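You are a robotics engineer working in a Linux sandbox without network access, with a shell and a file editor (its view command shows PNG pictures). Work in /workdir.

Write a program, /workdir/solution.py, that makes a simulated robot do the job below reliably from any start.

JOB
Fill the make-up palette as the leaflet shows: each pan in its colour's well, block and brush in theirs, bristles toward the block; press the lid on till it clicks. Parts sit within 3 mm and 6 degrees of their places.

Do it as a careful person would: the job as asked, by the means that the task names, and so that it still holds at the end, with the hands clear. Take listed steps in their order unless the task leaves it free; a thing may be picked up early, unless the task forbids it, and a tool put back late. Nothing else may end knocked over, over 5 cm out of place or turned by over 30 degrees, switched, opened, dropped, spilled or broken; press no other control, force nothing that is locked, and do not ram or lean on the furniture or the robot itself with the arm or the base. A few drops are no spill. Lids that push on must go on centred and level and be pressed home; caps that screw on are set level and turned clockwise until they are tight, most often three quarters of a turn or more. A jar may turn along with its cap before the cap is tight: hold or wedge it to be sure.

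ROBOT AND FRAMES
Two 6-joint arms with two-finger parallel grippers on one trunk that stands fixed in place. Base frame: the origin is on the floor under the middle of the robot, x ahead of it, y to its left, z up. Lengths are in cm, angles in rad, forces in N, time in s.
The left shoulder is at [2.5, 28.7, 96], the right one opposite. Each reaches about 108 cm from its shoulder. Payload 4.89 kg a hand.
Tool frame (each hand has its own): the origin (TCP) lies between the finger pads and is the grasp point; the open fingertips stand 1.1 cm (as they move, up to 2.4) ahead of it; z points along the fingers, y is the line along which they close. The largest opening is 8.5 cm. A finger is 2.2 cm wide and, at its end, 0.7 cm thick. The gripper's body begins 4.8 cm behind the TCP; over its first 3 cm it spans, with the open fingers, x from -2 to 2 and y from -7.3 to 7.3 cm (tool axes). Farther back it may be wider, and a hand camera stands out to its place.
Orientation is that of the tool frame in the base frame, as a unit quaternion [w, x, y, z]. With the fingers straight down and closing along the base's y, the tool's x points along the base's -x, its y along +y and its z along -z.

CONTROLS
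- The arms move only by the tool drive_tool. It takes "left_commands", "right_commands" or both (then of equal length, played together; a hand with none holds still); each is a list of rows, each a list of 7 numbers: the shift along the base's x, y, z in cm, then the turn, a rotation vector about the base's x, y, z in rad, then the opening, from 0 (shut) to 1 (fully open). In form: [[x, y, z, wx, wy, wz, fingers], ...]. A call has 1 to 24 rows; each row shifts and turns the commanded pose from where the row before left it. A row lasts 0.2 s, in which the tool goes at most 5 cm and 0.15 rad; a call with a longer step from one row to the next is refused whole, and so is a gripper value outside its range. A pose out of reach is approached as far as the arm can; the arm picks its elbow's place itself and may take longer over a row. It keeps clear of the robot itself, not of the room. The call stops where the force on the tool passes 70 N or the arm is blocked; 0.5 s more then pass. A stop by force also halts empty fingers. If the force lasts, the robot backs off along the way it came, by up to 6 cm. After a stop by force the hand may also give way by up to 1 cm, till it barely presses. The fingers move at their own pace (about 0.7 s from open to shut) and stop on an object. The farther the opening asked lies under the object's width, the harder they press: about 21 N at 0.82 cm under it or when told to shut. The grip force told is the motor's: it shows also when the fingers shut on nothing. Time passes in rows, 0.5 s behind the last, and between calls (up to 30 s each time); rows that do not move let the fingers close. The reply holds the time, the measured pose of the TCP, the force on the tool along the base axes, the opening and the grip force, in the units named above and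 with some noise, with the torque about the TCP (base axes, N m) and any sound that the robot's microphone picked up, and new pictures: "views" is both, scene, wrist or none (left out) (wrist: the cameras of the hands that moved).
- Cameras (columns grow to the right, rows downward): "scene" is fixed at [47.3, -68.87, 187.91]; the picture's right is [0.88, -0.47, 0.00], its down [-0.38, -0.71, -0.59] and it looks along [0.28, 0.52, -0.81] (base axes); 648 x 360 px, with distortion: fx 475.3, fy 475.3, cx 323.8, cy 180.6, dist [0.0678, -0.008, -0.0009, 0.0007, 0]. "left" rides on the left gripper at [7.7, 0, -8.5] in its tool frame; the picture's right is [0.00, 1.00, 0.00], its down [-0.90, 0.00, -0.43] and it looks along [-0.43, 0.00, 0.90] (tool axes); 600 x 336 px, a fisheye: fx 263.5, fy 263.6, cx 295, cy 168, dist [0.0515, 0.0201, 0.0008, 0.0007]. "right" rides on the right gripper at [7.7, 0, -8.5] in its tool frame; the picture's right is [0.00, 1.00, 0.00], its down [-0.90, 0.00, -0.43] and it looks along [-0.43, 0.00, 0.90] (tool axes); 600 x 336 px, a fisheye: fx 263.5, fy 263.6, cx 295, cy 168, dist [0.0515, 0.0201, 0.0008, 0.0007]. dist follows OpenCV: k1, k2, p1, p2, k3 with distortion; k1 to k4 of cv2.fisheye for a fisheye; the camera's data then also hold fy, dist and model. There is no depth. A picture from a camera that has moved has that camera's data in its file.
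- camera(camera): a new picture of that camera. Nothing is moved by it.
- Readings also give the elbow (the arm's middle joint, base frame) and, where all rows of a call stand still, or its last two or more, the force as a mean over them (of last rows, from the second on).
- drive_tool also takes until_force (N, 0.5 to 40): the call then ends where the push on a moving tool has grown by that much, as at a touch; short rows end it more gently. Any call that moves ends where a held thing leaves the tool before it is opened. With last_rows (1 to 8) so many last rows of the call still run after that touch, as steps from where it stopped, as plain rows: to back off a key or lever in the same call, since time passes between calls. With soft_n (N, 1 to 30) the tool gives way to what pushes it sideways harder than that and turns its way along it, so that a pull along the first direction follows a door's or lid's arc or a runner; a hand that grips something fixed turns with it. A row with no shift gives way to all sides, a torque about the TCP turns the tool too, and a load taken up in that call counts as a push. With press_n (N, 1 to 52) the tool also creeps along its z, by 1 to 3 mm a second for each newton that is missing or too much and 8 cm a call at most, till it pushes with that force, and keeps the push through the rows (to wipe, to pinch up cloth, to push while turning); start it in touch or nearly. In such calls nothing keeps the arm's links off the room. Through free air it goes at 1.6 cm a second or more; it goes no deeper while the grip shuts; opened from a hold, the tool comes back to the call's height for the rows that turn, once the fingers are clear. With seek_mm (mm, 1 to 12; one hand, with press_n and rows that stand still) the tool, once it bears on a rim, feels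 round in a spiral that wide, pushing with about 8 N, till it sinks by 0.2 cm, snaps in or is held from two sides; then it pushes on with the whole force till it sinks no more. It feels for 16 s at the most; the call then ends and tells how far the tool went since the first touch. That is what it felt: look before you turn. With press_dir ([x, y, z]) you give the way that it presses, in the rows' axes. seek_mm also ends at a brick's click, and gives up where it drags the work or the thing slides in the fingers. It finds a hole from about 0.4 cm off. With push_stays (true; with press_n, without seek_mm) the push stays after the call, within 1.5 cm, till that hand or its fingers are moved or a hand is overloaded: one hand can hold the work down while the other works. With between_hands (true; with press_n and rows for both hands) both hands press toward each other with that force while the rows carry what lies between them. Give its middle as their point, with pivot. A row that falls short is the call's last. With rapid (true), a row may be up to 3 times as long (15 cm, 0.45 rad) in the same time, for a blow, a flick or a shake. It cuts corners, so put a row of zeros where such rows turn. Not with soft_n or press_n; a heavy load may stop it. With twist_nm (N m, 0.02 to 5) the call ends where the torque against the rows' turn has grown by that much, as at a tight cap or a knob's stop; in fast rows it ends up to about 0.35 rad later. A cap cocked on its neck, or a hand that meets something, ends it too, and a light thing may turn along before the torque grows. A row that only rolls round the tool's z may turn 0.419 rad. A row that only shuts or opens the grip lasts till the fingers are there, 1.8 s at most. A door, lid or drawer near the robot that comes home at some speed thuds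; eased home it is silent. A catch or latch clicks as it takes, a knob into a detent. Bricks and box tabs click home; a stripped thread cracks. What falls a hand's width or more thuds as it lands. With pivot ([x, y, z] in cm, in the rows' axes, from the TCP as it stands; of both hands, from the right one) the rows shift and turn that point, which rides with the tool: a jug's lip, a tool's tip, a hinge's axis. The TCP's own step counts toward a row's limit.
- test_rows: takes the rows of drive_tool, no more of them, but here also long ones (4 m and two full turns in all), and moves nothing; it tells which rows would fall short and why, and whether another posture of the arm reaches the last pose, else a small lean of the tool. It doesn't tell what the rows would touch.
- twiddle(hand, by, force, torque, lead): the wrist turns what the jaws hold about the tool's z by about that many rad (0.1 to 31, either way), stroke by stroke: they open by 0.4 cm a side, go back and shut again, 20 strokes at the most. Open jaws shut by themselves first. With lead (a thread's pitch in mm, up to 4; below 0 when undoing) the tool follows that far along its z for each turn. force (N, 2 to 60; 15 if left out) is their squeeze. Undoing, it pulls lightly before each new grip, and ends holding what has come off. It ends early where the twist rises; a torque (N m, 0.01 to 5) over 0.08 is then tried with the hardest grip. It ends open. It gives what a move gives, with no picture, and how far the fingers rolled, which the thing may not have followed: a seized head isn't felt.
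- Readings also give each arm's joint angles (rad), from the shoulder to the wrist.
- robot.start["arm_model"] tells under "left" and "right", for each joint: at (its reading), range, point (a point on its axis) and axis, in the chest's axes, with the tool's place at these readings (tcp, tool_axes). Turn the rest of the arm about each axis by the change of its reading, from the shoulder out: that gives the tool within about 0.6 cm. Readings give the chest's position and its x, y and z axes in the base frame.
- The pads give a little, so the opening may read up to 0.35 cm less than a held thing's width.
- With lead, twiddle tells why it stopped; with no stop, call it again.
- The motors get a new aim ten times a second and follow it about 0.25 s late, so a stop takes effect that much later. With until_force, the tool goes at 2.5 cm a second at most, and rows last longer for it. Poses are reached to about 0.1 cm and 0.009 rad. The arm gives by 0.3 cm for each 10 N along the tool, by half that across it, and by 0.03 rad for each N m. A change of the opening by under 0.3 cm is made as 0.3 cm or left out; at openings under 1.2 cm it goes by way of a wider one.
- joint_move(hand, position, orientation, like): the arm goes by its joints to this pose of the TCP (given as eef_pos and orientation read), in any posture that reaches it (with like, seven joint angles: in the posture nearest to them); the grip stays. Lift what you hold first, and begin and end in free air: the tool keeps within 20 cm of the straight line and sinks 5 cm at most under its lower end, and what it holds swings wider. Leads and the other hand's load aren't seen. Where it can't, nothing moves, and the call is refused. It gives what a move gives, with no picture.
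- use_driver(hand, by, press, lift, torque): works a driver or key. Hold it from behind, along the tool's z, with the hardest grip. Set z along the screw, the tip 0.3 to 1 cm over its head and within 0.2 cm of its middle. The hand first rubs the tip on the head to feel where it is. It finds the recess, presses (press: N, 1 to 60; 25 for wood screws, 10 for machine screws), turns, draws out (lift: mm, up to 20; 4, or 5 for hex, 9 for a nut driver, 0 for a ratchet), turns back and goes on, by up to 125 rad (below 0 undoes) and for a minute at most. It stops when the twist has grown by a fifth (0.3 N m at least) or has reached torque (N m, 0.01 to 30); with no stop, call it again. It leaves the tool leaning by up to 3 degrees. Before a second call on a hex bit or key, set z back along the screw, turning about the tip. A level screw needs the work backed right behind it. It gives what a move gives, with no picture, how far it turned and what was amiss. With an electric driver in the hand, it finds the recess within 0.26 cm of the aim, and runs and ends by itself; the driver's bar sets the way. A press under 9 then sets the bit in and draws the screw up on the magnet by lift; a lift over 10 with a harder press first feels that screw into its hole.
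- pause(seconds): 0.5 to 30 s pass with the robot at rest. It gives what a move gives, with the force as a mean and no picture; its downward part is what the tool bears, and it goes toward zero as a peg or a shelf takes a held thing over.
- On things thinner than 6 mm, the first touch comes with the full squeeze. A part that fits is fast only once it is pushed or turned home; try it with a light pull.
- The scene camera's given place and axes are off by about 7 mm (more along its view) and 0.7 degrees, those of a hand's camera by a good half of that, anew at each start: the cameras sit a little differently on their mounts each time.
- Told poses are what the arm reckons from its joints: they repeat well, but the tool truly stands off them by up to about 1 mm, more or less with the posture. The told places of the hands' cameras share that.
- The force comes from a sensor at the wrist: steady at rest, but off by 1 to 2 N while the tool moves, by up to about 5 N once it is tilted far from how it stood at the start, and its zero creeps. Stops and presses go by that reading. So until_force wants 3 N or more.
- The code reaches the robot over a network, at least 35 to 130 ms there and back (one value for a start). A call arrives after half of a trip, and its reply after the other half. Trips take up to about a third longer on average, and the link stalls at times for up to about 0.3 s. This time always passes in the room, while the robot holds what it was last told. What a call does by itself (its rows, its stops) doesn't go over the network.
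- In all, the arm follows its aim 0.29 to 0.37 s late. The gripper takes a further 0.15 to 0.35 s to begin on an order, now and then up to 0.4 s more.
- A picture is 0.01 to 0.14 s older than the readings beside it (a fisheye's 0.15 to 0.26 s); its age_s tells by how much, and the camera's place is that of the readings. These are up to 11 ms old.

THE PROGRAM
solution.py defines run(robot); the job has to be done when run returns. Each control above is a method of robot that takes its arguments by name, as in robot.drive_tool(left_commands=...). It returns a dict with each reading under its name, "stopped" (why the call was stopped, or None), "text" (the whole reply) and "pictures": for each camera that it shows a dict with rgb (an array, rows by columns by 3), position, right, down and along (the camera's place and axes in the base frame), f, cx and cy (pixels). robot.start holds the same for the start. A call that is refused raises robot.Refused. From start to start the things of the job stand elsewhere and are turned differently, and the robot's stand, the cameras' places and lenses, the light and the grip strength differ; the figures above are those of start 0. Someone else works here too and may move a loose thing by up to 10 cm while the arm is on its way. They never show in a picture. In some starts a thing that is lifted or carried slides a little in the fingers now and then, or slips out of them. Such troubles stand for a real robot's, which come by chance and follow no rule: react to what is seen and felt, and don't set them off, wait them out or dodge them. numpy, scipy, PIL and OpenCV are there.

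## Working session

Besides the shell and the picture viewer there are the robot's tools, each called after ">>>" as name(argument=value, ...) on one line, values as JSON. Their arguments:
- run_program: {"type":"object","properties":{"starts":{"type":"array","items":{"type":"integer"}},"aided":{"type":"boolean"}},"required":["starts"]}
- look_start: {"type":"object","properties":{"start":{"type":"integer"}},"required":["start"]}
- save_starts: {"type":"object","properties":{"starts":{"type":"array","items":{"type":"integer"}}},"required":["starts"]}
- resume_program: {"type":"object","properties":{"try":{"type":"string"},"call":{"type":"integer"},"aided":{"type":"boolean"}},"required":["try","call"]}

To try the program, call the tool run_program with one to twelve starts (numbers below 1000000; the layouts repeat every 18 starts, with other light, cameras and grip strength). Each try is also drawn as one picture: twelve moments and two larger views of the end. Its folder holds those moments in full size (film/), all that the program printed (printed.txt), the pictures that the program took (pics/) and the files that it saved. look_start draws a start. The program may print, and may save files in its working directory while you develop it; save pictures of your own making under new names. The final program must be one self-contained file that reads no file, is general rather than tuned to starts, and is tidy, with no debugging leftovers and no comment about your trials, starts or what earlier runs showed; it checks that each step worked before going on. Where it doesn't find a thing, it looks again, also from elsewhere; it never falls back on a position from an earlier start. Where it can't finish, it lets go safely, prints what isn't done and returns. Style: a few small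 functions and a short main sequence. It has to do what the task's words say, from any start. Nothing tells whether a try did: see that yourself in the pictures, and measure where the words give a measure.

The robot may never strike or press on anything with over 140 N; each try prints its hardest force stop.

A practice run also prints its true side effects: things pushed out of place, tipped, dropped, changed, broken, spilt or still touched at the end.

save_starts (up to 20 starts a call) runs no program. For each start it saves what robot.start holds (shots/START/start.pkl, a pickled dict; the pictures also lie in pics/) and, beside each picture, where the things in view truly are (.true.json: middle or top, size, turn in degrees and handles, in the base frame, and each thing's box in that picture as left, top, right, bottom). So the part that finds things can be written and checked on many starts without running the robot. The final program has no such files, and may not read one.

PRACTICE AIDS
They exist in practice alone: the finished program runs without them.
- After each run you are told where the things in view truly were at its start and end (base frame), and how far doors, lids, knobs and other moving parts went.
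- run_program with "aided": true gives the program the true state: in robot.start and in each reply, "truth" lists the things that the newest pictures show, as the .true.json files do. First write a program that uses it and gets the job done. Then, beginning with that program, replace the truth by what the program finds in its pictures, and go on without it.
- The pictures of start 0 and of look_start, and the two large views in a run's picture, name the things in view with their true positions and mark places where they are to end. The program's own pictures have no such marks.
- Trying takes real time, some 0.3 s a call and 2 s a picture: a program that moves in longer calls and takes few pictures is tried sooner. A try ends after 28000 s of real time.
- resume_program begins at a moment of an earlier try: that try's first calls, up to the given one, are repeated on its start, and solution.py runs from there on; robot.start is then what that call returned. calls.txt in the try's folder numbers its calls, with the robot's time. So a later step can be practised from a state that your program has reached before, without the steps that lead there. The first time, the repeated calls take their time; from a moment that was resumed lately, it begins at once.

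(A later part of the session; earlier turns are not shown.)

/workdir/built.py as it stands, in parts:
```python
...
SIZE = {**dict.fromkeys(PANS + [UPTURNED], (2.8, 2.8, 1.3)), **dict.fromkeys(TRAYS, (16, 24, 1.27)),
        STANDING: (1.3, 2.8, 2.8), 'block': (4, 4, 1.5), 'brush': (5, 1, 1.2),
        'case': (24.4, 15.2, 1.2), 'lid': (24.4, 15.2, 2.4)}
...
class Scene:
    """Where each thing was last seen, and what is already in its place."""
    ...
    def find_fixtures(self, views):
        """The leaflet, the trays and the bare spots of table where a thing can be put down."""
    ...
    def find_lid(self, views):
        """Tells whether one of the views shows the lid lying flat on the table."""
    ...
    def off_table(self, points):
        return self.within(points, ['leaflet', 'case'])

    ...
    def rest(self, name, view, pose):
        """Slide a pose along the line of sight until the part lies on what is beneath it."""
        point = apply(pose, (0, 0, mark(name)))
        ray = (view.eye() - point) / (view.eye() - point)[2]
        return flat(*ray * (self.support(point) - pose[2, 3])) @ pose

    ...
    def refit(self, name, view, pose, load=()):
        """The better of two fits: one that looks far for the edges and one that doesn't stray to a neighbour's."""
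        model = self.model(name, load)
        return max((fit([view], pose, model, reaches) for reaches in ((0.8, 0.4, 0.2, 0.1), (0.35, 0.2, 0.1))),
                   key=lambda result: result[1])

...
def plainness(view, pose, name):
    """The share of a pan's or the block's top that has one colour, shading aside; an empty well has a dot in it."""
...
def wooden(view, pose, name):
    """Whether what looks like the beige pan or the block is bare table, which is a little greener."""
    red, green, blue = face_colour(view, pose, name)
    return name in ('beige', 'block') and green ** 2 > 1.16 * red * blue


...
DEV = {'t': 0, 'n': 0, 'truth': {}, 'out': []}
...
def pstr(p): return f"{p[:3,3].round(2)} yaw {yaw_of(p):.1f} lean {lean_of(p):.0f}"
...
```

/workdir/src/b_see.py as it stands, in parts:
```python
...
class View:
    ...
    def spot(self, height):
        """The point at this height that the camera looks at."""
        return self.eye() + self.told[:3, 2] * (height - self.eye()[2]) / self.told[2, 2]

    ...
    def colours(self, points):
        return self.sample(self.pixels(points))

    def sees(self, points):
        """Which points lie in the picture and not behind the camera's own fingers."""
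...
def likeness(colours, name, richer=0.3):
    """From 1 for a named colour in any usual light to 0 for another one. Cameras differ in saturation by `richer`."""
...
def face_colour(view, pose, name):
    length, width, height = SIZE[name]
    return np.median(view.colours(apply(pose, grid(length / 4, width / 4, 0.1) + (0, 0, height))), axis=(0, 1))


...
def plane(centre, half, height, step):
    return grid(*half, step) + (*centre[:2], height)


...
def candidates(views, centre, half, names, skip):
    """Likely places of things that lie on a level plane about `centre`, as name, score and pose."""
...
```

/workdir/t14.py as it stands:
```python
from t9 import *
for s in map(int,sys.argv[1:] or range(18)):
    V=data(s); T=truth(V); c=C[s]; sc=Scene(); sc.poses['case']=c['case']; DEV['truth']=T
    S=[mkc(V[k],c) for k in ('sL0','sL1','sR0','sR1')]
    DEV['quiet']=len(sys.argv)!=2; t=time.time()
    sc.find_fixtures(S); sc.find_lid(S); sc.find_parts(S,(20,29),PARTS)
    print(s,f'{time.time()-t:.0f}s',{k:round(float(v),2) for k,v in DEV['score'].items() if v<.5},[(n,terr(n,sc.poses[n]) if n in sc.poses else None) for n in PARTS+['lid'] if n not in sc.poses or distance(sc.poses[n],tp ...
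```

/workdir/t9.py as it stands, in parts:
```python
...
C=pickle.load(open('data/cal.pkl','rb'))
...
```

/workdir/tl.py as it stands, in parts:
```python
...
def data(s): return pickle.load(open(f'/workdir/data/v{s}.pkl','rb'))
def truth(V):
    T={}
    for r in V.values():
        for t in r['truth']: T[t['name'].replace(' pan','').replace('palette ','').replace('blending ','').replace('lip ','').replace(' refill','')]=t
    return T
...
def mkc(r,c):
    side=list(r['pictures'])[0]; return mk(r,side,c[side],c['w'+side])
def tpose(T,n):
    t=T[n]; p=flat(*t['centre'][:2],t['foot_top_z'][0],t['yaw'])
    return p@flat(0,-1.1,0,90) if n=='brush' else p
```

```bash
cd /workdir; python3 t14.py 14 | cut -c1-160; python3 t14.py 5 | cut -c1-160; cat t9.py | head -20
```

```text
  0    0s keep leaflet 0.41 [103.63  17.83  74.  ] yaw 0.0 lean 0 
  0    0s keep left tray 0.77 [88.48 36.48 74.  ] yaw -90.1 lean 0 
  0    0s keep right tray 0.76 [ 88.74 -12.65  74.  ] yaw -90.3 lean 0 
  0    0s keep lid 0.96 [72.63 12.58 74.  ] yaw 85.9 lean 0 E[-0.17 -0.02  0.  ] -0
  0    0s  part black 0.66 [91.85 39.75 74.4 ] yaw -13.3 lean 0 E[-0.05 -0.05  0.05] -0
  0    0s  part brown 0.67 [ 81.62 -15.17  74.4 ] yaw -33.5 lean 0 E[ 0.12 -0.17  0.05] -0
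  0    0s  part beige 0.61 [86.04 39.8  74.4 ] yaw 0.2 lean 0 E[-0.06 -0.    0.05] 0
  0    0s  part white 0.86 [ 89.98 -22.48  74.  ] yaw 18.3 lean 0 E[-0.02 -0.08  0.05] -1
  0    0s  part pink 0.69 [86.21 -9.38 74.4 ] yaw -11.3 lean 0 E[ 0.11 -0.18  0.05] -1
  0    0s  part red 0.73 [91.63 31.09 74.4 ] yaw 20.6 lean 0 E[-0.07 -0.01  0.05] -0
  0    0s  part orange 0.75 [ 91.97 -15.93  74.4 ] yaw -3.7 lean 0 E[ 0.07 -0.13  0.05] 0
  0    0s  part yellow 0.55 [86.44 49.19 74.  ] yaw -21.1 lean 0 E[-0.06  0.09  0.05] 1
  0    0s  part purple 0.73 [80.45 -9.29 74.4 ] yaw -0.4 lean 0 E[ 0.15 -0.09  0.05] 1
  0    0s  part blue 0.70 [79.   35.48 74.4 ] yaw 42.1 lean 0 E[-0.1  -0.02  0.05] 0
  0    0s  part teal 0.71 [85.83 30.46 74.4 ] yaw -4.5 lean 0 E[-0.07 -0.04  0.05] -1
  0    0s  part green 0.77 [92.17 -9.37 74.4 ] yaw 9.3 lean 0 E[ 0.27 -0.17  0.05] -2
  0    0s  part brush 1.07 [ 96.8  -13.51  74.4 ] yaw 83.7 lean 0 E[ 0.12 -0.11  0.  ] -0
  0    0s  part block 0.25 [79.79 -3.03 74.  ] yaw -0.7 lean 0 E[-17.01 -39.53  -0.35] -7
14 21s {'block': 0.25} [('block', 'E[-17.01 -39.53  -0.35] -7')]
  0    0s keep leaflet 0.45 [104.95  11.02  74.  ] yaw 1.0 lean 0 
  0    0s keep left tray 0.71 [87.84 36.64 74.  ] yaw -90.4 lean 0 
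  0    0s keep right tray 0.79 [ 89.12 -12.18  74.  ] yaw -88.3 lean 0 
  0    0s keep lid 0.50 [73.94 15.94 74.  ] yaw -93.9 lean 0 E[0.14 3.04 0.  ] 0
  0    0s keep lid 0.09 [88.53 27.12 74.  ] yaw 8.3 lean 0 E[14.73 14.22  0.  ] -78
  0    0s keep lid 0.98 [73.63 13.52 74.  ] yaw -91.9 lean 0 E[-0.17  0.62  0.  ] 2
  0    0s  part black 0.81 [91.17 39.94 74.4 ] yaw -11.5 lean 0 E[-0.13  0.14  0.05] 2
  0    0s  part brown 0.70 [ 81.4  -25.07  74.  ] yaw -13.3 lean 0 E[0.9  0.63 0.05] 2
  0    0s  part beige 0.62 [86.25 41.67 74.4 ] yaw 32.6 lean 0 E[-0.05  0.07  0.05] 1
  0    0s  part white 0.74 [ 86.02 -14.5   74.4 ] yaw 20.6 lean 0 E[0.52 0.8  0.05] 2
  0    0s  part pink 0.70 [86.5  -8.45 74.4 ] yaw -7.9 lean 0 E[0.4  0.75 0.05] 2
  0    0s  part red 0.78 [91.15 33.31 74.4 ] yaw 7.8 lean 0 E[-0.05  0.11  0.05] -1
  0    0s  part orange 0.77 [ 80.93 -16.11  74.4 ] yaw 21.1 lean 0 E[0.63 0.59 0.05] 1
  0    0s  part yellow 0.59 [76.22 49.04 74.  ] yaw 1.3 lean 0 E[-0.08  0.14  0.05] -1
  0    0s  part purple 0.76 [80.74 -8.59 74.4 ] yaw 2.4 lean 0 E[0.44 0.61 0.05] 3
  0    0s  part blue 0.77 [79.56 33.37 74.4 ] yaw 10.6 lean 0 E[-0.04  0.07  0.05] -1
  0    0s  part teal 0.75 [86.04 32.74 74.4 ] yaw -29.9 lean 0 E[-0.06  0.04  0.05] 0
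  0    0s  part green 0.80 [92.39 -8.24 74.4 ] yaw 11.9 lean 0 E[0.49 0.96 0.05] 1
  0    0s  part brush 0.78 [97.93 -7.01 74.4 ] yaw -71.0 lean 0 E[0.29 0.65 0.  ] 2
  0    0s  part block 0.72 [106.86  37.18  74.  ] yaw -13.1 lean 0 E[-0.04  0.08 -0.05] -0
5 24s {} [('brown', 'E[0.9  0.63 0.05] 2'), ('white', 'E[0.52 0.8  0.05] 2'), ('pink', 'E[0.4  0.75 0.05] 2'), ('orange', 'E[0.63 0.59 0.05] 1'), ('purple', 'E[
from tl import *
import time,types
DEV['quiet']=True
C=pickle.load(open('data/cal.pkl','rb'))
def mkscene(s):
    V=data(s); T=truth(V); c=C[s]; sc=Scene(); sc.poses['case']=c['case']
    S=[mkc(V[k],c) for k in ('sL0','sL1','sR0','sR1')]
    sc.find_fixtures(S); sc.find_lid(S)
    return V,T,sc,S
if __name__=='__main__':
  for s in map(int,sys.argv[1:] or range(18)):
    V,T,sc,S=mkscene(s)
    for n in PARTS: sc.poses[n]=tpose(T,n)
    if s==4: sc.poses['brown']=frame((77.75,-11.55,75.05),turn('y',-31)@turn('z',-2))
    arms=[Arm(types.SimpleNamespace(start=V['start']),side,sc) for side in ('left','right')]
    txt=''; t=time.time()
    for n in PARTS+['lid']:
        one=f' {n[:3]}:'; worst=0
        if n=='brush':
            p=sc.poses[n]; sc.poses[n]=bare_poses(arms,n)[s%12]; sc.toppled.add(n); txt+=' ['+desc(plan(arms,n,[]))+']'; sc.toppled.clear(); sc.poses[n]=p
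```

>>> run_program(starts=[54,55,58,61], aided=true)

```text
start 54: the program ran to its end; ended at 639 s after 159 calls; force stops 0; side effects: none; picture: runs/021_start54/film.png
truly, at the start (base frame, cm): palette case middle [94.5, 7.3, 75.0], turned -91.0 degrees; white pan middle [84.6, -30.4, 74.6], turned 143.0 degrees; beige pan middle [81.2, 44.2, 74.6], turned -21.0 degrees; brown pan middle [79.4, -29.9, 74.6], turned -173.0 degrees; black pan middle [91.9, 34.8, 75.0], turned -103.0 degrees; yellow pan middle [79.0, 36.5, 75.0], turned 167.0 degrees; orange pan middle [89.9, -30.3, 74.6], turned -83.0 degrees; red pan middle [90.2, 28.7, 75.0], turned -170.0 degrees; pink pan middle [86.1, -14.2, 75.0], turned -100.0 degrees; green pan middle [91.0, -14.9, 75.0], turned 160.0 degrees; teal pan middle [85.0, 28.1, 75.0], turned 99.0 degrees; blue pan middle [75.7, 41.9, 74.6], turned 95.0 degrees; purple pan middle [80.3, -14.2, 75.0], turned -91.0 degrees; blending block middle [97.2, 27.1, 75.1], turned -35.0 degrees; lip brush middle [96.8, -17.3, 75.0], turned -6.0 degrees; palette lid middle [73.9, 7.7, 75.9], turned -93.0 degrees
truly, at the end (base frame, cm): 
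Once more: the black is not where it was.
Once more: the black is not where it was.
Once more: the black is not where it was.
Once more: the black is not where it was.
Once more: the black is not where it was.
Once more: the black is not where it was.
Not in place: black, brown, beige, white, pink, red, orange, yellow, purple, blue, teal, green, brush, block, lid

start 55: the program ran to its end; ended at 1030 s after 249 calls; force stops 0; side effects: none; picture: runs/021_start55/film.png
truly, at the start (base frame, cm): palette case middle [86.7, 0.9, 75.0], turned -89.0 degrees; white pan middle [75.3, -25.8, 75.0], turned -77.0 degrees; beige pan middle [80.5, 39.3, 74.6], turned -44.0 degrees; brown pan middle [84.2, -33.0, 74.6], turned 25.0 degrees; black pan middle [86.9, 29.8, 75.0], turned -103.0 degrees; yellow pan middle [77.1, 28.8, 75.0], turned 93.0 degrees; orange pan middle [82.5, -26.1, 75.0], turned 159.0 degrees; red pan middle [87.8, 21.0, 75.0], turned 12.0 degrees; pink pan middle [81.1, -19.2, 75.0], turned -100.0 degrees; green pan middle [101.6, -23.3, 74.6], turned 88.0 degrees; teal pan middle [81.1, 23.2, 75.0], turned -89.0 degrees; blue pan middle [75.3, 23.2, 75.0], turned -78.0 degrees; purple pan middle [75.3, -19.2, 75.0], turned -91.0 degrees; blending block middle [91.8, 26.5, 75.1], turned -84.0 degrees; lip brush middle [91.8, -22.3, 75.0], turned -6.0 degrees; palette lid middle [68.5, 3.2, 75.9], turned -95.0 degrees
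truly, at the end (base frame, cm): palette case middle [86.9, 0.9, 75.0], turned -90.0 degrees; white pan middle [91.2, 10.3, 75.4], turned -89.0 degrees; beige pan middle [91.3, 5.9, 75.4], turned 90.0 degrees; brown pan middle [84.2, -33.0, 74.6], turned 25.0 degrees; black pan middle [91.3, -2.8, 75.4], turned -89.0 degrees; yellow pan middle [78.0, 32.4, 75.0], turned 84.0 degrees; orange pan middle [82.5, -26.1, 75.0], turned 159.0 degrees; red pan middle [87.4, 23.1, 75.0], turned 2.0 degrees; pink pan middle [81.1, -19.2, 75.0], turned -100.0 degrees; green pan middle [101.6, -23.3, 74.6], turned 88.0 degrees; teal pan middle [81.1, 26.3, 75.0], turned -98.0 degrees; blue pan middle [75.4, 27.1, 75.0], turned -87.0 degrees; purple pan middle [75.3, -19.2, 75.0], turned -91.0 degrees; blending block middle [92.2, 27.9, 75.1], turned -94.0 degrees; lip brush middle [91.8, -22.3, 75.0], turned -6.0 degrees; palette lid middle [65.9, 10.8, 75.9], turned -97.0 degrees
Once more: the black is not where it was.
Once more: the right hand fell short.
Once more: test.
Not in place: brown, pink, red, orange, yellow, purple, blue, teal, green, brush, block, lid

start 58: the program ran to its end; ended at 684 s after 174 calls; force stops 0; side effects: none; picture: runs/021_start58/film.png
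truly, at the start (base frame, cm): palette case middle [87.6, 22.3, 75.0], turned -88.0 degrees; white pan middle [86.8, -10.7, 75.0], turned 13.0 degrees; beige pan middle [81.1, 49.8, 75.0], turned -90.0 degrees; brown pan middle [77.4, -11.6, 75.6], turned 176.0 degrees; black pan middle [84.4, 56.8, 74.6], turned -49.0 degrees; yellow pan middle [73.8, 50.9, 75.0], turned 49.0 degrees; orange pan middle [88.7, -0.2, 75.0], turned -113.0 degrees; red pan middle [89.8, 41.1, 75.0], turned -88.0 degrees; pink pan middle [80.2, -4.9, 75.0], turned -10.0 degrees; green pan middle [101.9, -4.3, 74.6], turned -73.0 degrees; teal pan middle [81.1, 43.2, 75.0], turned -89.0 degrees; blue pan middle [75.0, 41.0, 75.0], turned -81.0 degrees; purple pan middle [80.2, -10.6, 75.0], turned -2.0 degrees; blending block middle [92.7, 47.4, 75.1], turned -175.0 degrees; lip brush middle [83.3, 5.8, 75.0], turned 84.0 degrees; palette lid middle [67.8, 24.6, 75.9], turned -90.0 degrees
truly, at the end (base frame, cm): palette case middle [90.2, 23.9, 75.0], turned -84.0 degrees; white pan middle [86.8, -10.7, 75.0], turned 13.0 degrees; beige pan middle [81.1, 49.8, 75.0], turned -90.0 degrees; brown pan middle [77.4, -11.6, 75.6], turned 176.0 degrees; black pan middle [64.0, 0.9, 74.7], turned 156.0 degrees; yellow pan middle [73.8, 50.9, 75.0], turned 49.0 degrees; orange pan middle [88.7, -0.2, 75.0], turned -113.0 degrees; red pan middle [89.8, 41.1, 75.0], turned -88.0 degrees; pink pan middle [80.2, -4.9, 75.0], turned -10.0 degrees; green pan middle [101.9, -4.3, 74.6], turned -73.0 degrees; teal pan middle [81.1, 43.2, 75.0], turned -89.0 degrees; blue pan middle [75.0, 41.0, 75.0], turned -81.0 degrees; purple pan middle [80.2, -10.6, 75.0], turned -2.0 degrees; blending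 block middle [92.7, 47.4, 75.1], turned -175.0 degrees; lip brush middle [83.3, 5.8, 75.0], turned 84.0 degrees; palette lid middle [67.8, 24.6, 75.9], turned -90.0 degrees
Once more: the left camera could not be tuned.
Once more: the black is not where it was.
Once more: the black is not where it was.
Once more: the black is not where it was.
Once more: the black is not where it was.
Once more: the black is not where it was.
Once more: the black is not where it was.
Not in place: black, brown, beige, white, pink, red, orange, yellow, purple, blue, teal, green, brush, block, lid

start 61: the program ran to its end; ended at 635 s after 159 calls; force stops 0; side effects: none; picture: runs/021_start61/film.png
truly, at the start (base frame, cm): palette case middle [88.4, 14.6, 75.0], turned -90.0 degrees; white pan middle [83.7, -20.2, 74.6], turned -47.0 degrees; beige pan middle [80.4, 52.3, 74.6], turned -169.0 degrees; brown pan middle [80.0, -11.7, 75.0], turned -74.0 degrees; black pan middle [85.1, 44.4, 75.0], turned -1.0 degrees; yellow pan middle [75.3, 44.8, 75.0], turned -87.0 degrees; orange pan middle [85.8, -11.5, 75.0], turned -92.0 degrees; red pan middle [86.9, 38.2, 75.0], turned -81.0 degrees; pink pan middle [79.8, -5.1, 75.0], turned -98.0 degrees; green pan middle [85.6, -4.9, 75.0], turned -77.0 degrees; teal pan middle [81.1, 38.2, 75.0], turned -89.0 degrees; blue pan middle [73.5, 37.6, 75.0], turned -83.0 degrees; purple pan middle [74.0, -5.3, 75.0], turned -89.0 degrees; blending block middle [91.8, 41.5, 75.1], turned -84.0 degrees; lip brush middle [90.6, -7.9, 75.0], turned -4.0 degrees; palette lid middle [69.9, 18.8, 75.9], turned -92.0 degrees
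truly, at the end (base frame, cm): 
Once more: the black is not where it was.
Once more: the black is not where it was.
Once more: the black is not where it was.
Once more: the black is not where it was.
Once more: the black is not where it was.
Once more: the black is not where it was.
Not in place: black, brown, beige, white, pink, red, orange, yellow, purple, blue, teal, green, brush, block, lid
```

```bash
cd /workdir; python3 lg.py '021*' | cut -c1-400; grep -v "part \|keep\|sits" runs/021_start58/log.txt | sed -n 12,50p | cut -c1-200
```

```text
== runs/021_start54/log.txt
 [survey]
28 79s black upturned pan L28/-11>89c23.4 ROLL-58 g2.8 h0.69/0.2 i0.22
38 135s black standing pan R12/89>-31c23.8 ROLL-58 g2.84 i0.02 [survey]
71 214s black  L30/-30>-1c1.2 -black -black !black is not where it was [survey]
83 280s black  L30/-30>-1c1.2 -black -black !black is not where it was [survey]
107 373s black  L30/-30>-1c1.2 -black black:0.77/-0.1,0.06 -black !black is not where it was [survey]
119 438s black  L30/-30>-1c1.2 -black -black !black is not where it was [survey]
143 528s black  L30/-30>-1c1.2 -black -black !black is not where it was [survey]
155 594s black  L30/-29>-1c1.2 -black -black !black is not where it was !NOTE abort
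end 158 635s
== runs/021_start55/log.txt
 [survey]
28 79s black upturned pan L28/-12>91c23.4 ROLL-58 -block h0.56/0.15 i0.09
38 134s black standing pan R12/91>1c23.7 ROLL-58 i-0.02 [survey]
70 217s black  R10/-0>1c0.3 -black -black !black is not where it was [survey]
87 326s black upturned pan R28/1>91c23.1 ROLL-58 h0.80/-0.3 i-0.02
96 379s black standing pan R12/91>1c23.7 ROLL-58 i0. [survey]
115 431s black  R10/1>1c0.3 i0.07
124 481s white upturned pan R28/13>151c23.3 ROLL-58 !short right [4.97 5.3  3.  ] [-15.7 -12.3  12.4] [151. -58.  -0.] [61. !short right [5.15 5.3  2.91] [-15.7 -12.3  12.4] [151. -58.  -0.] [61. !right hand fell short [survey]
150 585s white  R30/14>1c1.3 i0.56 i0.1
161 642s beige upturned pan L28/-129>90c24.7 ROLL-58 i0.08 !test [survey]
186 747s beige standing pan R15/89>0c23.7 ROLL-58 standing:0.77/-0.06,0.01 i-0.21 [survey]
210 868s beige upturned pan R28/-0>90c23.2 ROLL-58 i0.03
219 920s beige standing pan R12/90>0c23.7 ROLL-58 i-0.05 [survey]
238 972s beige  L5/2>0c0.6 i0.07
end 248 1026s
== runs/021_start58/log.txt
 !left camera could not be tuned [survey]
42 116s black upturned pan L28/-48>96c24.4 ROLL-58 h0.58/0.13 i-0.05
53 173s black standing pan R12/96>-24c23.8 ROLL-58 standing:1.00/0.29,-0.18 h1.00/-0.45 i-0.2 [survey]
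86 257s black  L5/-24>6c0.2 -black -black !black is not where it was [survey]
98 324s black  L5/-25>6c0.2 -black -black !black is not where it was [survey]
122 416s black  L5/-24>6c0.2 -black -black !black is not where it was [survey]
134 483s black  L5/-24>6c0.2 -black -black !black is not where it was [survey]
158 574s black  L5/-25>6c0.2 -black -black !black is not where it was [survey]
170 641s black  L5/-24>6c0.2 -black -black !black is not where it was !NOTE abort
end 173 680s
== runs/021_start61/log.txt
 [survey]
28 78s black upturned pan L28/-1>90c23.3 ROLL-58 g2.79 i-0.17
38 134s black standing pan R12/90>-30c23.8 ROLL-58 standing:0.77/0.05,0.08 g2.83 h0.90/-0.31 i-0.21 [survey]
71 216s black  L5/-29>0c0.2 -black -black !black is not where it was [survey]
83 282s black  L5/-30>0c0.2 -black -black !black is not where it was [survey]
107 372s black  L5/-29>0c0.2 -black -black !black is not where it was [survey]
119 438s black  L5/-29>0c0.2 -black -black !black is not where it was [survey]
143 527s black  L5/-29>0c0.2 -black -black !black is not where it was [survey]
155 593s black  L5/-29>0c0.2 -black -black !black is not where it was !NOTE abort
end 158 632s
 34   92s  follow case 0.98 [-0.04  0.14  0.  ] [ 0.   0.  -0.1] E[ 0.08 -0.03  0.06] 0
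 35   95s  follow case 0.99 [-0.02 -0.04  0.  ] [ 0.  0. -0.] E[ 0.04 -0.02  0.06] -0
 36  100s  follow case 0.98 [ 0.02 -0.03  0.  ] [0. 0. 0.] E[ 0.05 -0.05  0.06] 0
 42  116s MOVE black upturned pan L28/-48>96c24.4 ROLL-58
 44  153s  follow upturned pan 0.86 [ 0.06 -0.09  0.  ] [ 0.   0.  -1.7] 
 44  153s  aim [-0.06  0.09  0.  ] [ 0.   0.  -1.7] room 0.50
 46  156s  down [0.02 0.01 0.01] [-0.2  0.   0.1] False [0.9, 0.1, 0.1]
 47  158s  gap 2.81 32.7 [1.0, 0.0, -0.1]
 49  165s  held 0.58 [ 0.13  0.06 -0.01] [-0.   0.2  0. ]  gap 2.81
 51  169s  in [ 0.02 -0.03 -0.05] [ 0.   0.1 -0.1] True [1.6, 1.1, 1.5]
 53  173s MOVE black standing pan R12/96>-24c23.8 ROLL-58
 55  181s  follow standing pan 1.00 [ 0.29 -0.18  0.  ] [-0.   0.  -1.4] 
 55  181s  aim [ 0.29 -0.18  0.  ] [-0.   0.  -1.4] room 4.80
 57  185s  down [-0.   -0.03 -0.06] [-0.  -0.2 -0.1] False [-0.3, -1.0, 1.6]
 58  187s  gap 2.81 38.9 [-0.1, -1.0, 1.5]
 60  193s  held 1.00 [-0.45 -0.01  0.01] [ 0. -1. -0.]  gap 2.81
 62  198s  in [-0.03  0.01 -0.2 ] [0.1 0.1 0.2] True [-1.0, -1.0, 1.7]
 66  209s  follow case 0.98 [ 0.02 -0.    0.  ] [0. 0. 0.] E[ 0.08 -0.05  0.06] 0
 67  212s  follow case 0.99 [-0.01 -0.04  0.  ] [ 0.   0.  -0.1] E[ 0.04 -0.05  0.06] -0
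 68  216s  follow case 0.99 [-0.03  0.01  0.  ] [ 0.  0. -0.] E[ 0.08 -0.02  0.06] 0
 86  257s MOVE black  L5/-24>6c0.2
 88  294s  follow black 1.00 [0.08 0.01 0.  ] [0.  0.  0.4] E[0.15 0.06 0.01] 0 tilt180
 89  297s  follow black 1.00 [ 0.06 -0.03  0.  ] [ 0.   0.  -0.1] E[0.11 0.04 0.01] -0 tilt180
 89  297s TROUBLE the black is not where it was
 90  300s  follow case 0.98 [ 0.01 -0.    0.  ] [ 0.  0. -0.] E[ 0.07 -0.05  0.06] 0
 91  303s  follow case 0.99 [-0.02 -0.03  0.  ] [ 0.  0. -0.] E[ 0.04 -0.03  0.06] -0
 92  307s  follow case 0.99 [-0.03 -0.03  0.  ] [0. 0. 0.] E[ 0.04 -0.02  0.06] 0
 98  324s MOVE black  L5/-25>6c0.2
100  362s  follow black 1.00 [0.08 0.   0.  ] [0.  0.  0.7] E[0.14 0.09 0.01] -0 tilt180
101  365s  follow black 1.00 [ 0.1  -0.04  0.  ] [0.  0.  0.5] E[0.14 0.05 0.01] -0 tilt180
101  365s TROUBLE the black is not where it was
102  368s  follow case 0.99 [-0.01 -0.01  0.  ] [0.  0.  0.1] E[ 0.07 -0.04  0.06] 0
103  371s  follow case 0.99 [-0.01 -0.02  0.  ] [ 0.   0.  -0.1] E[ 0.04 -0.03  0.06] -0
104  375s  follow case 0.98 [ 0.02 -0.02  0.  ] [ 0.   0.  -0.1] E[ 0.05 -0.06  0.06] 0
122  416s MOVE black  L5/-24>6c0.2
124  453s  follow black 1.00 [0.1  0.07 0.  ] [0.  0.  0.4] E[0.18 0.08 0.01] -0 tilt180
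125  456s  follow black 1.00 [0.08 0.04 0.  ] [0.  0.  0.3] E[0.15 0.06 0.01] -0 tilt180
125  456s TROUBLE the black is not where it was
126  459s  follow case 0.98 [ 0.02 -0.    0.  ] [ 0.  0. -0.] E[ 0.06 -0.06  0.06] 0
```

View /workdir/runs/021_start58/film.png

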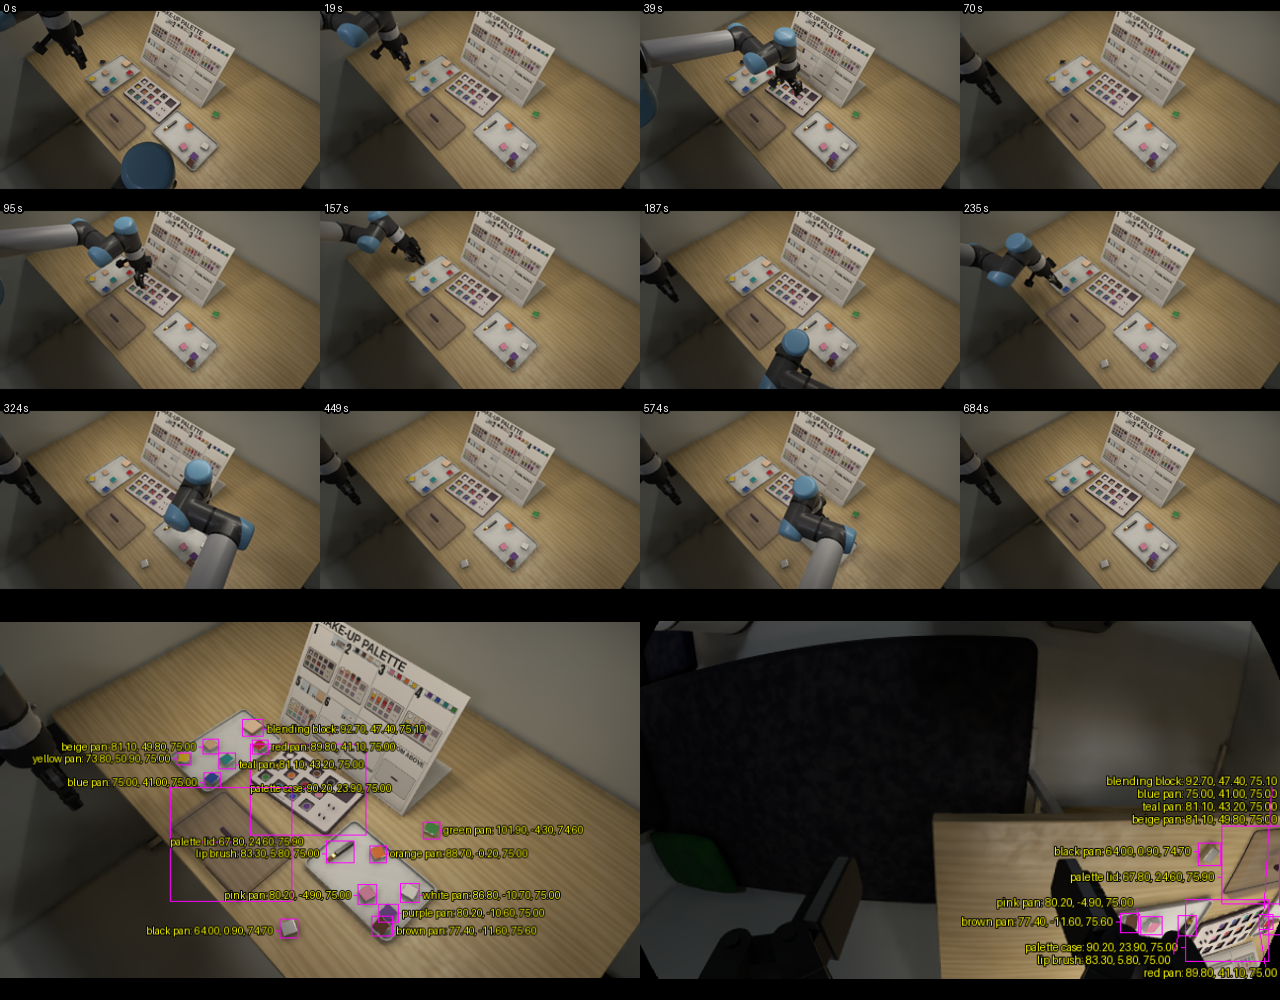

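```bash
cd /workdir; grep "black\|fallen" runs/021_start5[48]/log.txt runs/021_start61/log.txt | grep "part\|fallen" | cut -c6-150 | head -24; echo; grep "keep l\|MOVE\|short\|fallen" runs/021_start55/log.txt | cut -c1-170
```

```text
021_start54/log.txt: 28   79s  part black 0.84 [91.8  34.73 74.5 ] yaw -11.1 lean 0 E[-0.1  -0.07  0.15] 2
021_start54/log.txt: 71  214s  part black 0.65 [ 68.14 -11.77  74.1 ] yaw -29.6 lean 0 E[ 0.04 -0.07 -0.35] 2 tilt161
021_start54/log.txt: 73  251s  part black 0.15 -
021_start54/log.txt: 74  254s  part black 0.10 -
021_start54/log.txt: 83  280s  part black 0.69 [ 68.16 -11.79  74.1 ] yaw -29.7 lean 0 E[ 0.06 -0.09 -0.35] 2 tilt161
021_start54/log.txt: 85  320s  part black 0.15 -
021_start54/log.txt: 86  323s  part black 0.08 -
021_start54/log.txt:107  373s  part black 0.69 [ 68.15 -11.78  74.1 ] yaw -29.9 lean 0 E[ 0.05 -0.08 -0.35] 2 tilt161
021_start54/log.txt:109  410s  part black 0.15 -
021_start54/log.txt:110  413s  part black 0.14 -
021_start54/log.txt:119  438s  part black 0.71 [ 68.16 -11.76  74.1 ] yaw -30.4 lean 0 E[ 0.06 -0.06 -0.35] 2 tilt161
021_start54/log.txt:121  476s  part black 0.15 -
021_start54/log.txt:122  479s  part black 0.08 -
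021_start54/log.txt:143  528s  part black 0.72 [ 68.15 -11.73  74.1 ] yaw -29.7 lean 0 E[ 0.05 -0.03 -0.35] 2 tilt161
021_start54/log.txt:145  565s  part black 0.15 -
021_start54/log.txt:146  568s  part black 0.08 -
021_start54/log.txt:155  594s  part black 0.71 [ 68.16 -11.73  74.1 ] yaw -29.3 lean 0 E[ 0.06 -0.03 -0.35] 3 tilt161
021_start54/log.txt:157  632s  part black 0.15 -
021_start54/log.txt:158  635s  part black 0.08 -
021_start58/log.txt: 42  116s  part black 0.71 [84.61 56.81 74.06] yaw -48.1 lean 0 E[0.21 0.01 0.11] 1
021_start58/log.txt: 86  257s  part black 0.70 [64.07  0.99 74.06] yaw -24.3 lean 0 E[0.07 0.09 0.01] -0 tilt180
021_start58/log.txt: 88  294s  part black 0.00 -
021_start58/log.txt: 89  297s  part black 0.12 -
021_start58/log.txt: 98  324s  part black 0.69 [64.07  1.02 74.06] yaw -24.8 lean 0 E[0.07 0.12 0.01] -1 tilt180

 28   79s keep leaflet 0.61 [98.32  7.07 74.06] yaw 1.0 lean 0 
 28   79s keep left tray 0.76 [83.58 26.43 74.06] yaw -89.9 lean 0 
 28   79s keep lid 0.89 [68.55  3.05 74.06] yaw -94.8 lean 0 E[ 0.05 -0.15  0.06] 0
 28   79s MOVE black upturned pan L28/-12>91c23.4 ROLL-58
 38  134s MOVE black standing pan R12/91>1c23.7 ROLL-58
 70  217s keep leaflet 0.64 [98.54  7.31 74.06] yaw 0.0 lean 0 
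 70  217s keep left tray 0.74 [83.57 26.4  74.06] yaw -90.0 lean 0 
 70  217s keep lid 0.82 [68.4   2.92 74.06] yaw -94.9 lean 0 E[ 0.   -0.08  0.06] 0
 70  217s MOVE black  R10/-0>1c0.3
 82  281s keep leaflet 0.63 [98.53  7.05 74.06] yaw 0.0 lean 0 
 82  281s keep left tray 0.76 [83.57 26.44 74.06] yaw -90.0 lean 0 
 82  281s keep lid 0.93 [68.35  2.91 74.06] yaw -94.8 lean 0 E[-0.05 -0.09  0.06] 0
 87  326s  fallen black upturned pan 0.90 [ 62.53 -16.25  74.04] yaw 0.6 lean 0 E[ 0.03 -0.15 -0.41] -0 tilt160
 87  326s MOVE black upturned pan R28/1>91c23.1 ROLL-58
 96  379s MOVE black standing pan R12/91>1c23.7 ROLL-58
115  431s keep leaflet 0.62 [98.56  7.05 74.06] yaw 0.0 lean 0 
115  431s keep left tray 0.76 [83.59 26.45 74.06] yaw -90.0 lean 0 
115  431s keep lid 0.93 [68.38  2.94 74.06] yaw -94.8 lean 0 E[-0.02 -0.06  0.06] 0
115  431s MOVE black  R10/1>1c0.3
124  481s MOVE white upturned pan R28/13>151c23.3 ROLL-58
130  496s short right [4.97 5.3  3.  ] [-15.7 -12.3  12.4] [151. -58.  -0.] [61.  22.8 78.7]
131  498s short right [5.15 5.3  2.91] [-15.7 -12.3  12.4] [151. -58.  -0.] [61.  22.8 78.7]
135  510s TROUBLE the right hand fell short
145  540s keep leaflet 0.60 [98.29  7.09 74.06] yaw 1.0 lean 0 
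145  540s keep left tray 0.70 [84.16 29.21 74.06] yaw 80.3 lean 0 
145  540s keep lid 0.97 [66.78 11.29 74.06] yaw 83.0 lean 0 E[ 0.08 -0.01  0.06] 0
150  585s  fallen white white 1.00 [ 75.12 -25.66  74.3 ] yaw 13.3 lean 0 E[-0.08 -0.05 -0.05] 0
150  585s MOVE white  R30/14>1c1.3
161  642s MOVE beige upturned pan L28/-129>90c24.7 ROLL-58
181  702s keep leaflet 0.62 [98.41  7.06 74.06] yaw 0.0 lean 0 
181  702s keep left tray 0.72 [84.16 29.16 74.06] yaw 80.3 lean 0 
181  702s keep lid 0.96 [65.99 10.78 74.06] yaw 82.6 lean 0 E[ 0.09 -0.02  0.06] -0
186  747s  fallen beige standing pan 0.84 [62.72 -8.12 74.  ] yaw 89.2 lean 3 E[-0.08  0.    0.  ] -1 tilt90
186  747s MOVE beige standing pan R15/89>0c23.7 ROLL-58
205  822s keep leaflet 0.62 [98.42  7.08 74.06] yaw 0.0 lean 0 
205  822s keep left tray 0.72 [84.15 29.16 74.06] yaw 80.3 lean 0 
205  822s keep lid 0.97 [66.01 10.75 74.06] yaw 82.6 lean 0 E[ 0.11 -0.05  0.06] -0
210  868s  fallen beige upturned pan 0.91 [62.56 -8.25 74.01] yaw 0.7 lean 2 E[-0.14 -0.08 -0.04] 1 tilt180
210  868s MOVE beige upturned pan R28/-0>90c23.2 ROLL-58
219  920s MOVE beige standing pan R12/90>0c23.7 ROLL-58
238  972s keep leaflet 0.62 [98.43  7.06 74.06] yaw 0.0 lean 0 
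238  972s keep left tray 0.72 [84.15 29.15 74.06] yaw 80.2 lean 0 
238  972s keep lid 0.97 [66.01 10.74 74.06] yaw 82.6 lean 0 E[ 0.11 -0.06  0.06] -0
238  972s MOVE beige  L5/2>0c0.6
```

View /workdir/runs/021_start55/film.png

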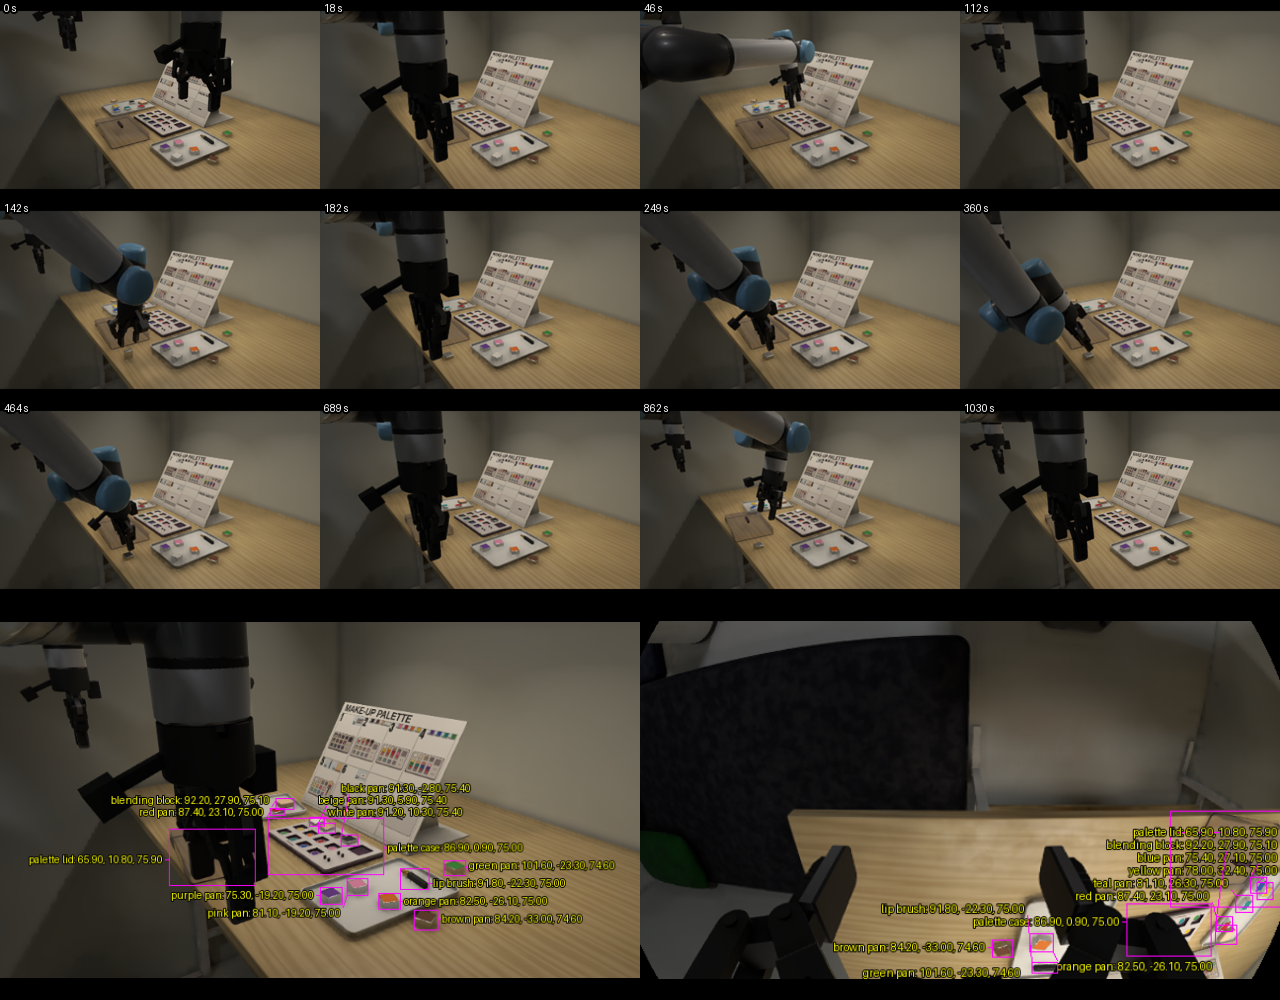

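```bash
cd /workdir; cat > t62.py <<'E'
from t9 import *
s=int(sys.argv[1]); name=sys.argv[2]
V=data(s); T=truth(V); c=C[s]; sc=Scene(); sc.poses['case']=c['case']; DEV['truth']=T
S=[mkc(V[k],c) for k in ('sL0','sL1','sR0','sR1')]
sc.find_fixtures(S); sc.find_lid(S)
tp=tpose(T,name); print(pstr(tp)); ims=[]
for v in S:
    for n,score,pose in candidates([v], v.spot(sc.height+.2),(20,29),[name],sc.off_table):
        p,sh=sc.refit(n,v,sc.rest(n,v,pose)); print(f'{score:.2f} {sh:.2f} {plainness(v,p,n):.2f}',wooden(v,p,n),pstr(p))
    p,sh=sc.refit(name,v,tp); print('   true',v.sees(tp[:3,3]),f'{sh:.2f} {plainness(v,p,name):.2f}',wooden(v,p,name),face_colour(v,p,name).round(2),likeness(face_colour(v,p,name),name).round(2),sc.off_table(tp[:3,3]))
    ims.append(np.uint8(np.clip(v.colours(plane(tp[:3,3],(6,6),tp[2,3]+SIZE[name][2],.04))*200,0,255)))
cv2.imwrite('tmp/x.png',np.hstack(ims)[...,::-1])
E
python3 t62.py 14 block; diff <(sed -n '/^def squareness/,/^def candidates/p;/^def search_tops/,/^def candidates/p' src_020/b_see.py) /dev/null | head -60
```

```text
[96.8 36.5 74.4] yaw -84.0 lean 0
0.26 0.88 1.00 True [78.37 27.04 74.  ] yaw -2.3 lean 0
0.20 0.52 1.00 False [85.46 39.51 74.4 ] yaw -16.9 lean 0
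   true False 0.76 1.00 False [1.   0.97 0.81] 0.95 False
0.28 0.33 1.00 True [91.17 26.47 74.  ] yaw -41.7 lean 0
0.25 0.70 1.00 False [103.96  29.44  74.  ] yaw 0.5 lean 0
   true True 0.71 1.00 False [1. 1. 1.] 0.37 False
0.34 0.73 1.00 False [79.79 -3.03 74.  ] yaw -0.7 lean 0
0.24 0.40 1.00 True [82.27  3.67 74.  ] yaw 30.6 lean 0
   true False 0.00 1.00 False [1.17 1.12 0.98] 0.96 False
0.25 0.54 0.92 True [89.19 -3.62 74.  ] yaw 0.9 lean 0
0.23 0.42 0.99 False [ 93.81 -12.54  74.4 ] yaw 34.1 lean 0
   true False 0.00 0.86 False [0.85 0.87 0.85] 0.34 False
1,31d0
< def squareness(shade, size):
<     """High in the middle of an upright square, `size` pixels wide, with four edges and a plain inside."""
<     length, inner, sides = round(0.75 * size), (round(0.68 * size),) * 2, []
<     for axis in (0, 1):
<         mean = cv2.blur(shade, (1, length) if axis else (length, 1))
<         slope = np.linalg.norm(np.roll(mean, 1, axis) - np.roll(mean, -1, axis), axis=-1)
<         slope = maximum_filter(slope, (1, 3) if axis else (3, 1))
<         sides += [np.roll(slope, side * round(size / 2), axis) for side in (-1, 1)]
<     edge = 4 / sum(1 / (side + 1e-3) for side in sides)
<     spread = np.sqrt(np.maximum(cv2.blur(shade ** 2, inner) - cv2.blur(shade, inner) ** 2, 0).sum(-1))
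<     return edge / (edge + 0.1 + 2 * spread)
< 
< 
< def search_squares(views, points, skip, names):
<     """For each of these pans, or for the block: the best square of its colour, as name, score and pose."""
<     size = round(0.96 * SIZE[names[0]][0] / (points[0, 1, 0] - points[0, 0, 0]))
<     seen = np.float32([view.sees(points) for view in views])
<     weights = (seen + 1e-3)[..., None] / (seen + 1e-3).sum(0)[..., None]
<     colours, yaws = sum(view.colours(points) * weight for view, weight in zip(views, weights)), np.arange(-45, 45, 6)
<     shade = np.log(colours + 0.06)
<     scores = np.array([spun(squareness(spun(shade, yaw), size), yaw, cv2.WARP_INVERSE_MAP) for yaw in yaws])
<     whole = cv2.blur(seen.max(0), (size, size), borderType=cv2.BORDER_CONSTANT) > 0.97
<     best, face = scores.max(0) * whole * ~skip, cv2.blur(colours, (size // 2,) * 2)
<     for name in names:
<         score = best * np.sqrt(likeness(face, name))
<         row, column = np.unravel_index(score.argmax(), score.shape)
<         yaw = yaws[scores[:, row, column].argmax()]
<         yield name, score[row, column], flat(*points[row, column] - (0, 0, SIZE[name][2]), yaw)
< 
< 
< def candidates(views, centre, half, names, skip):
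```

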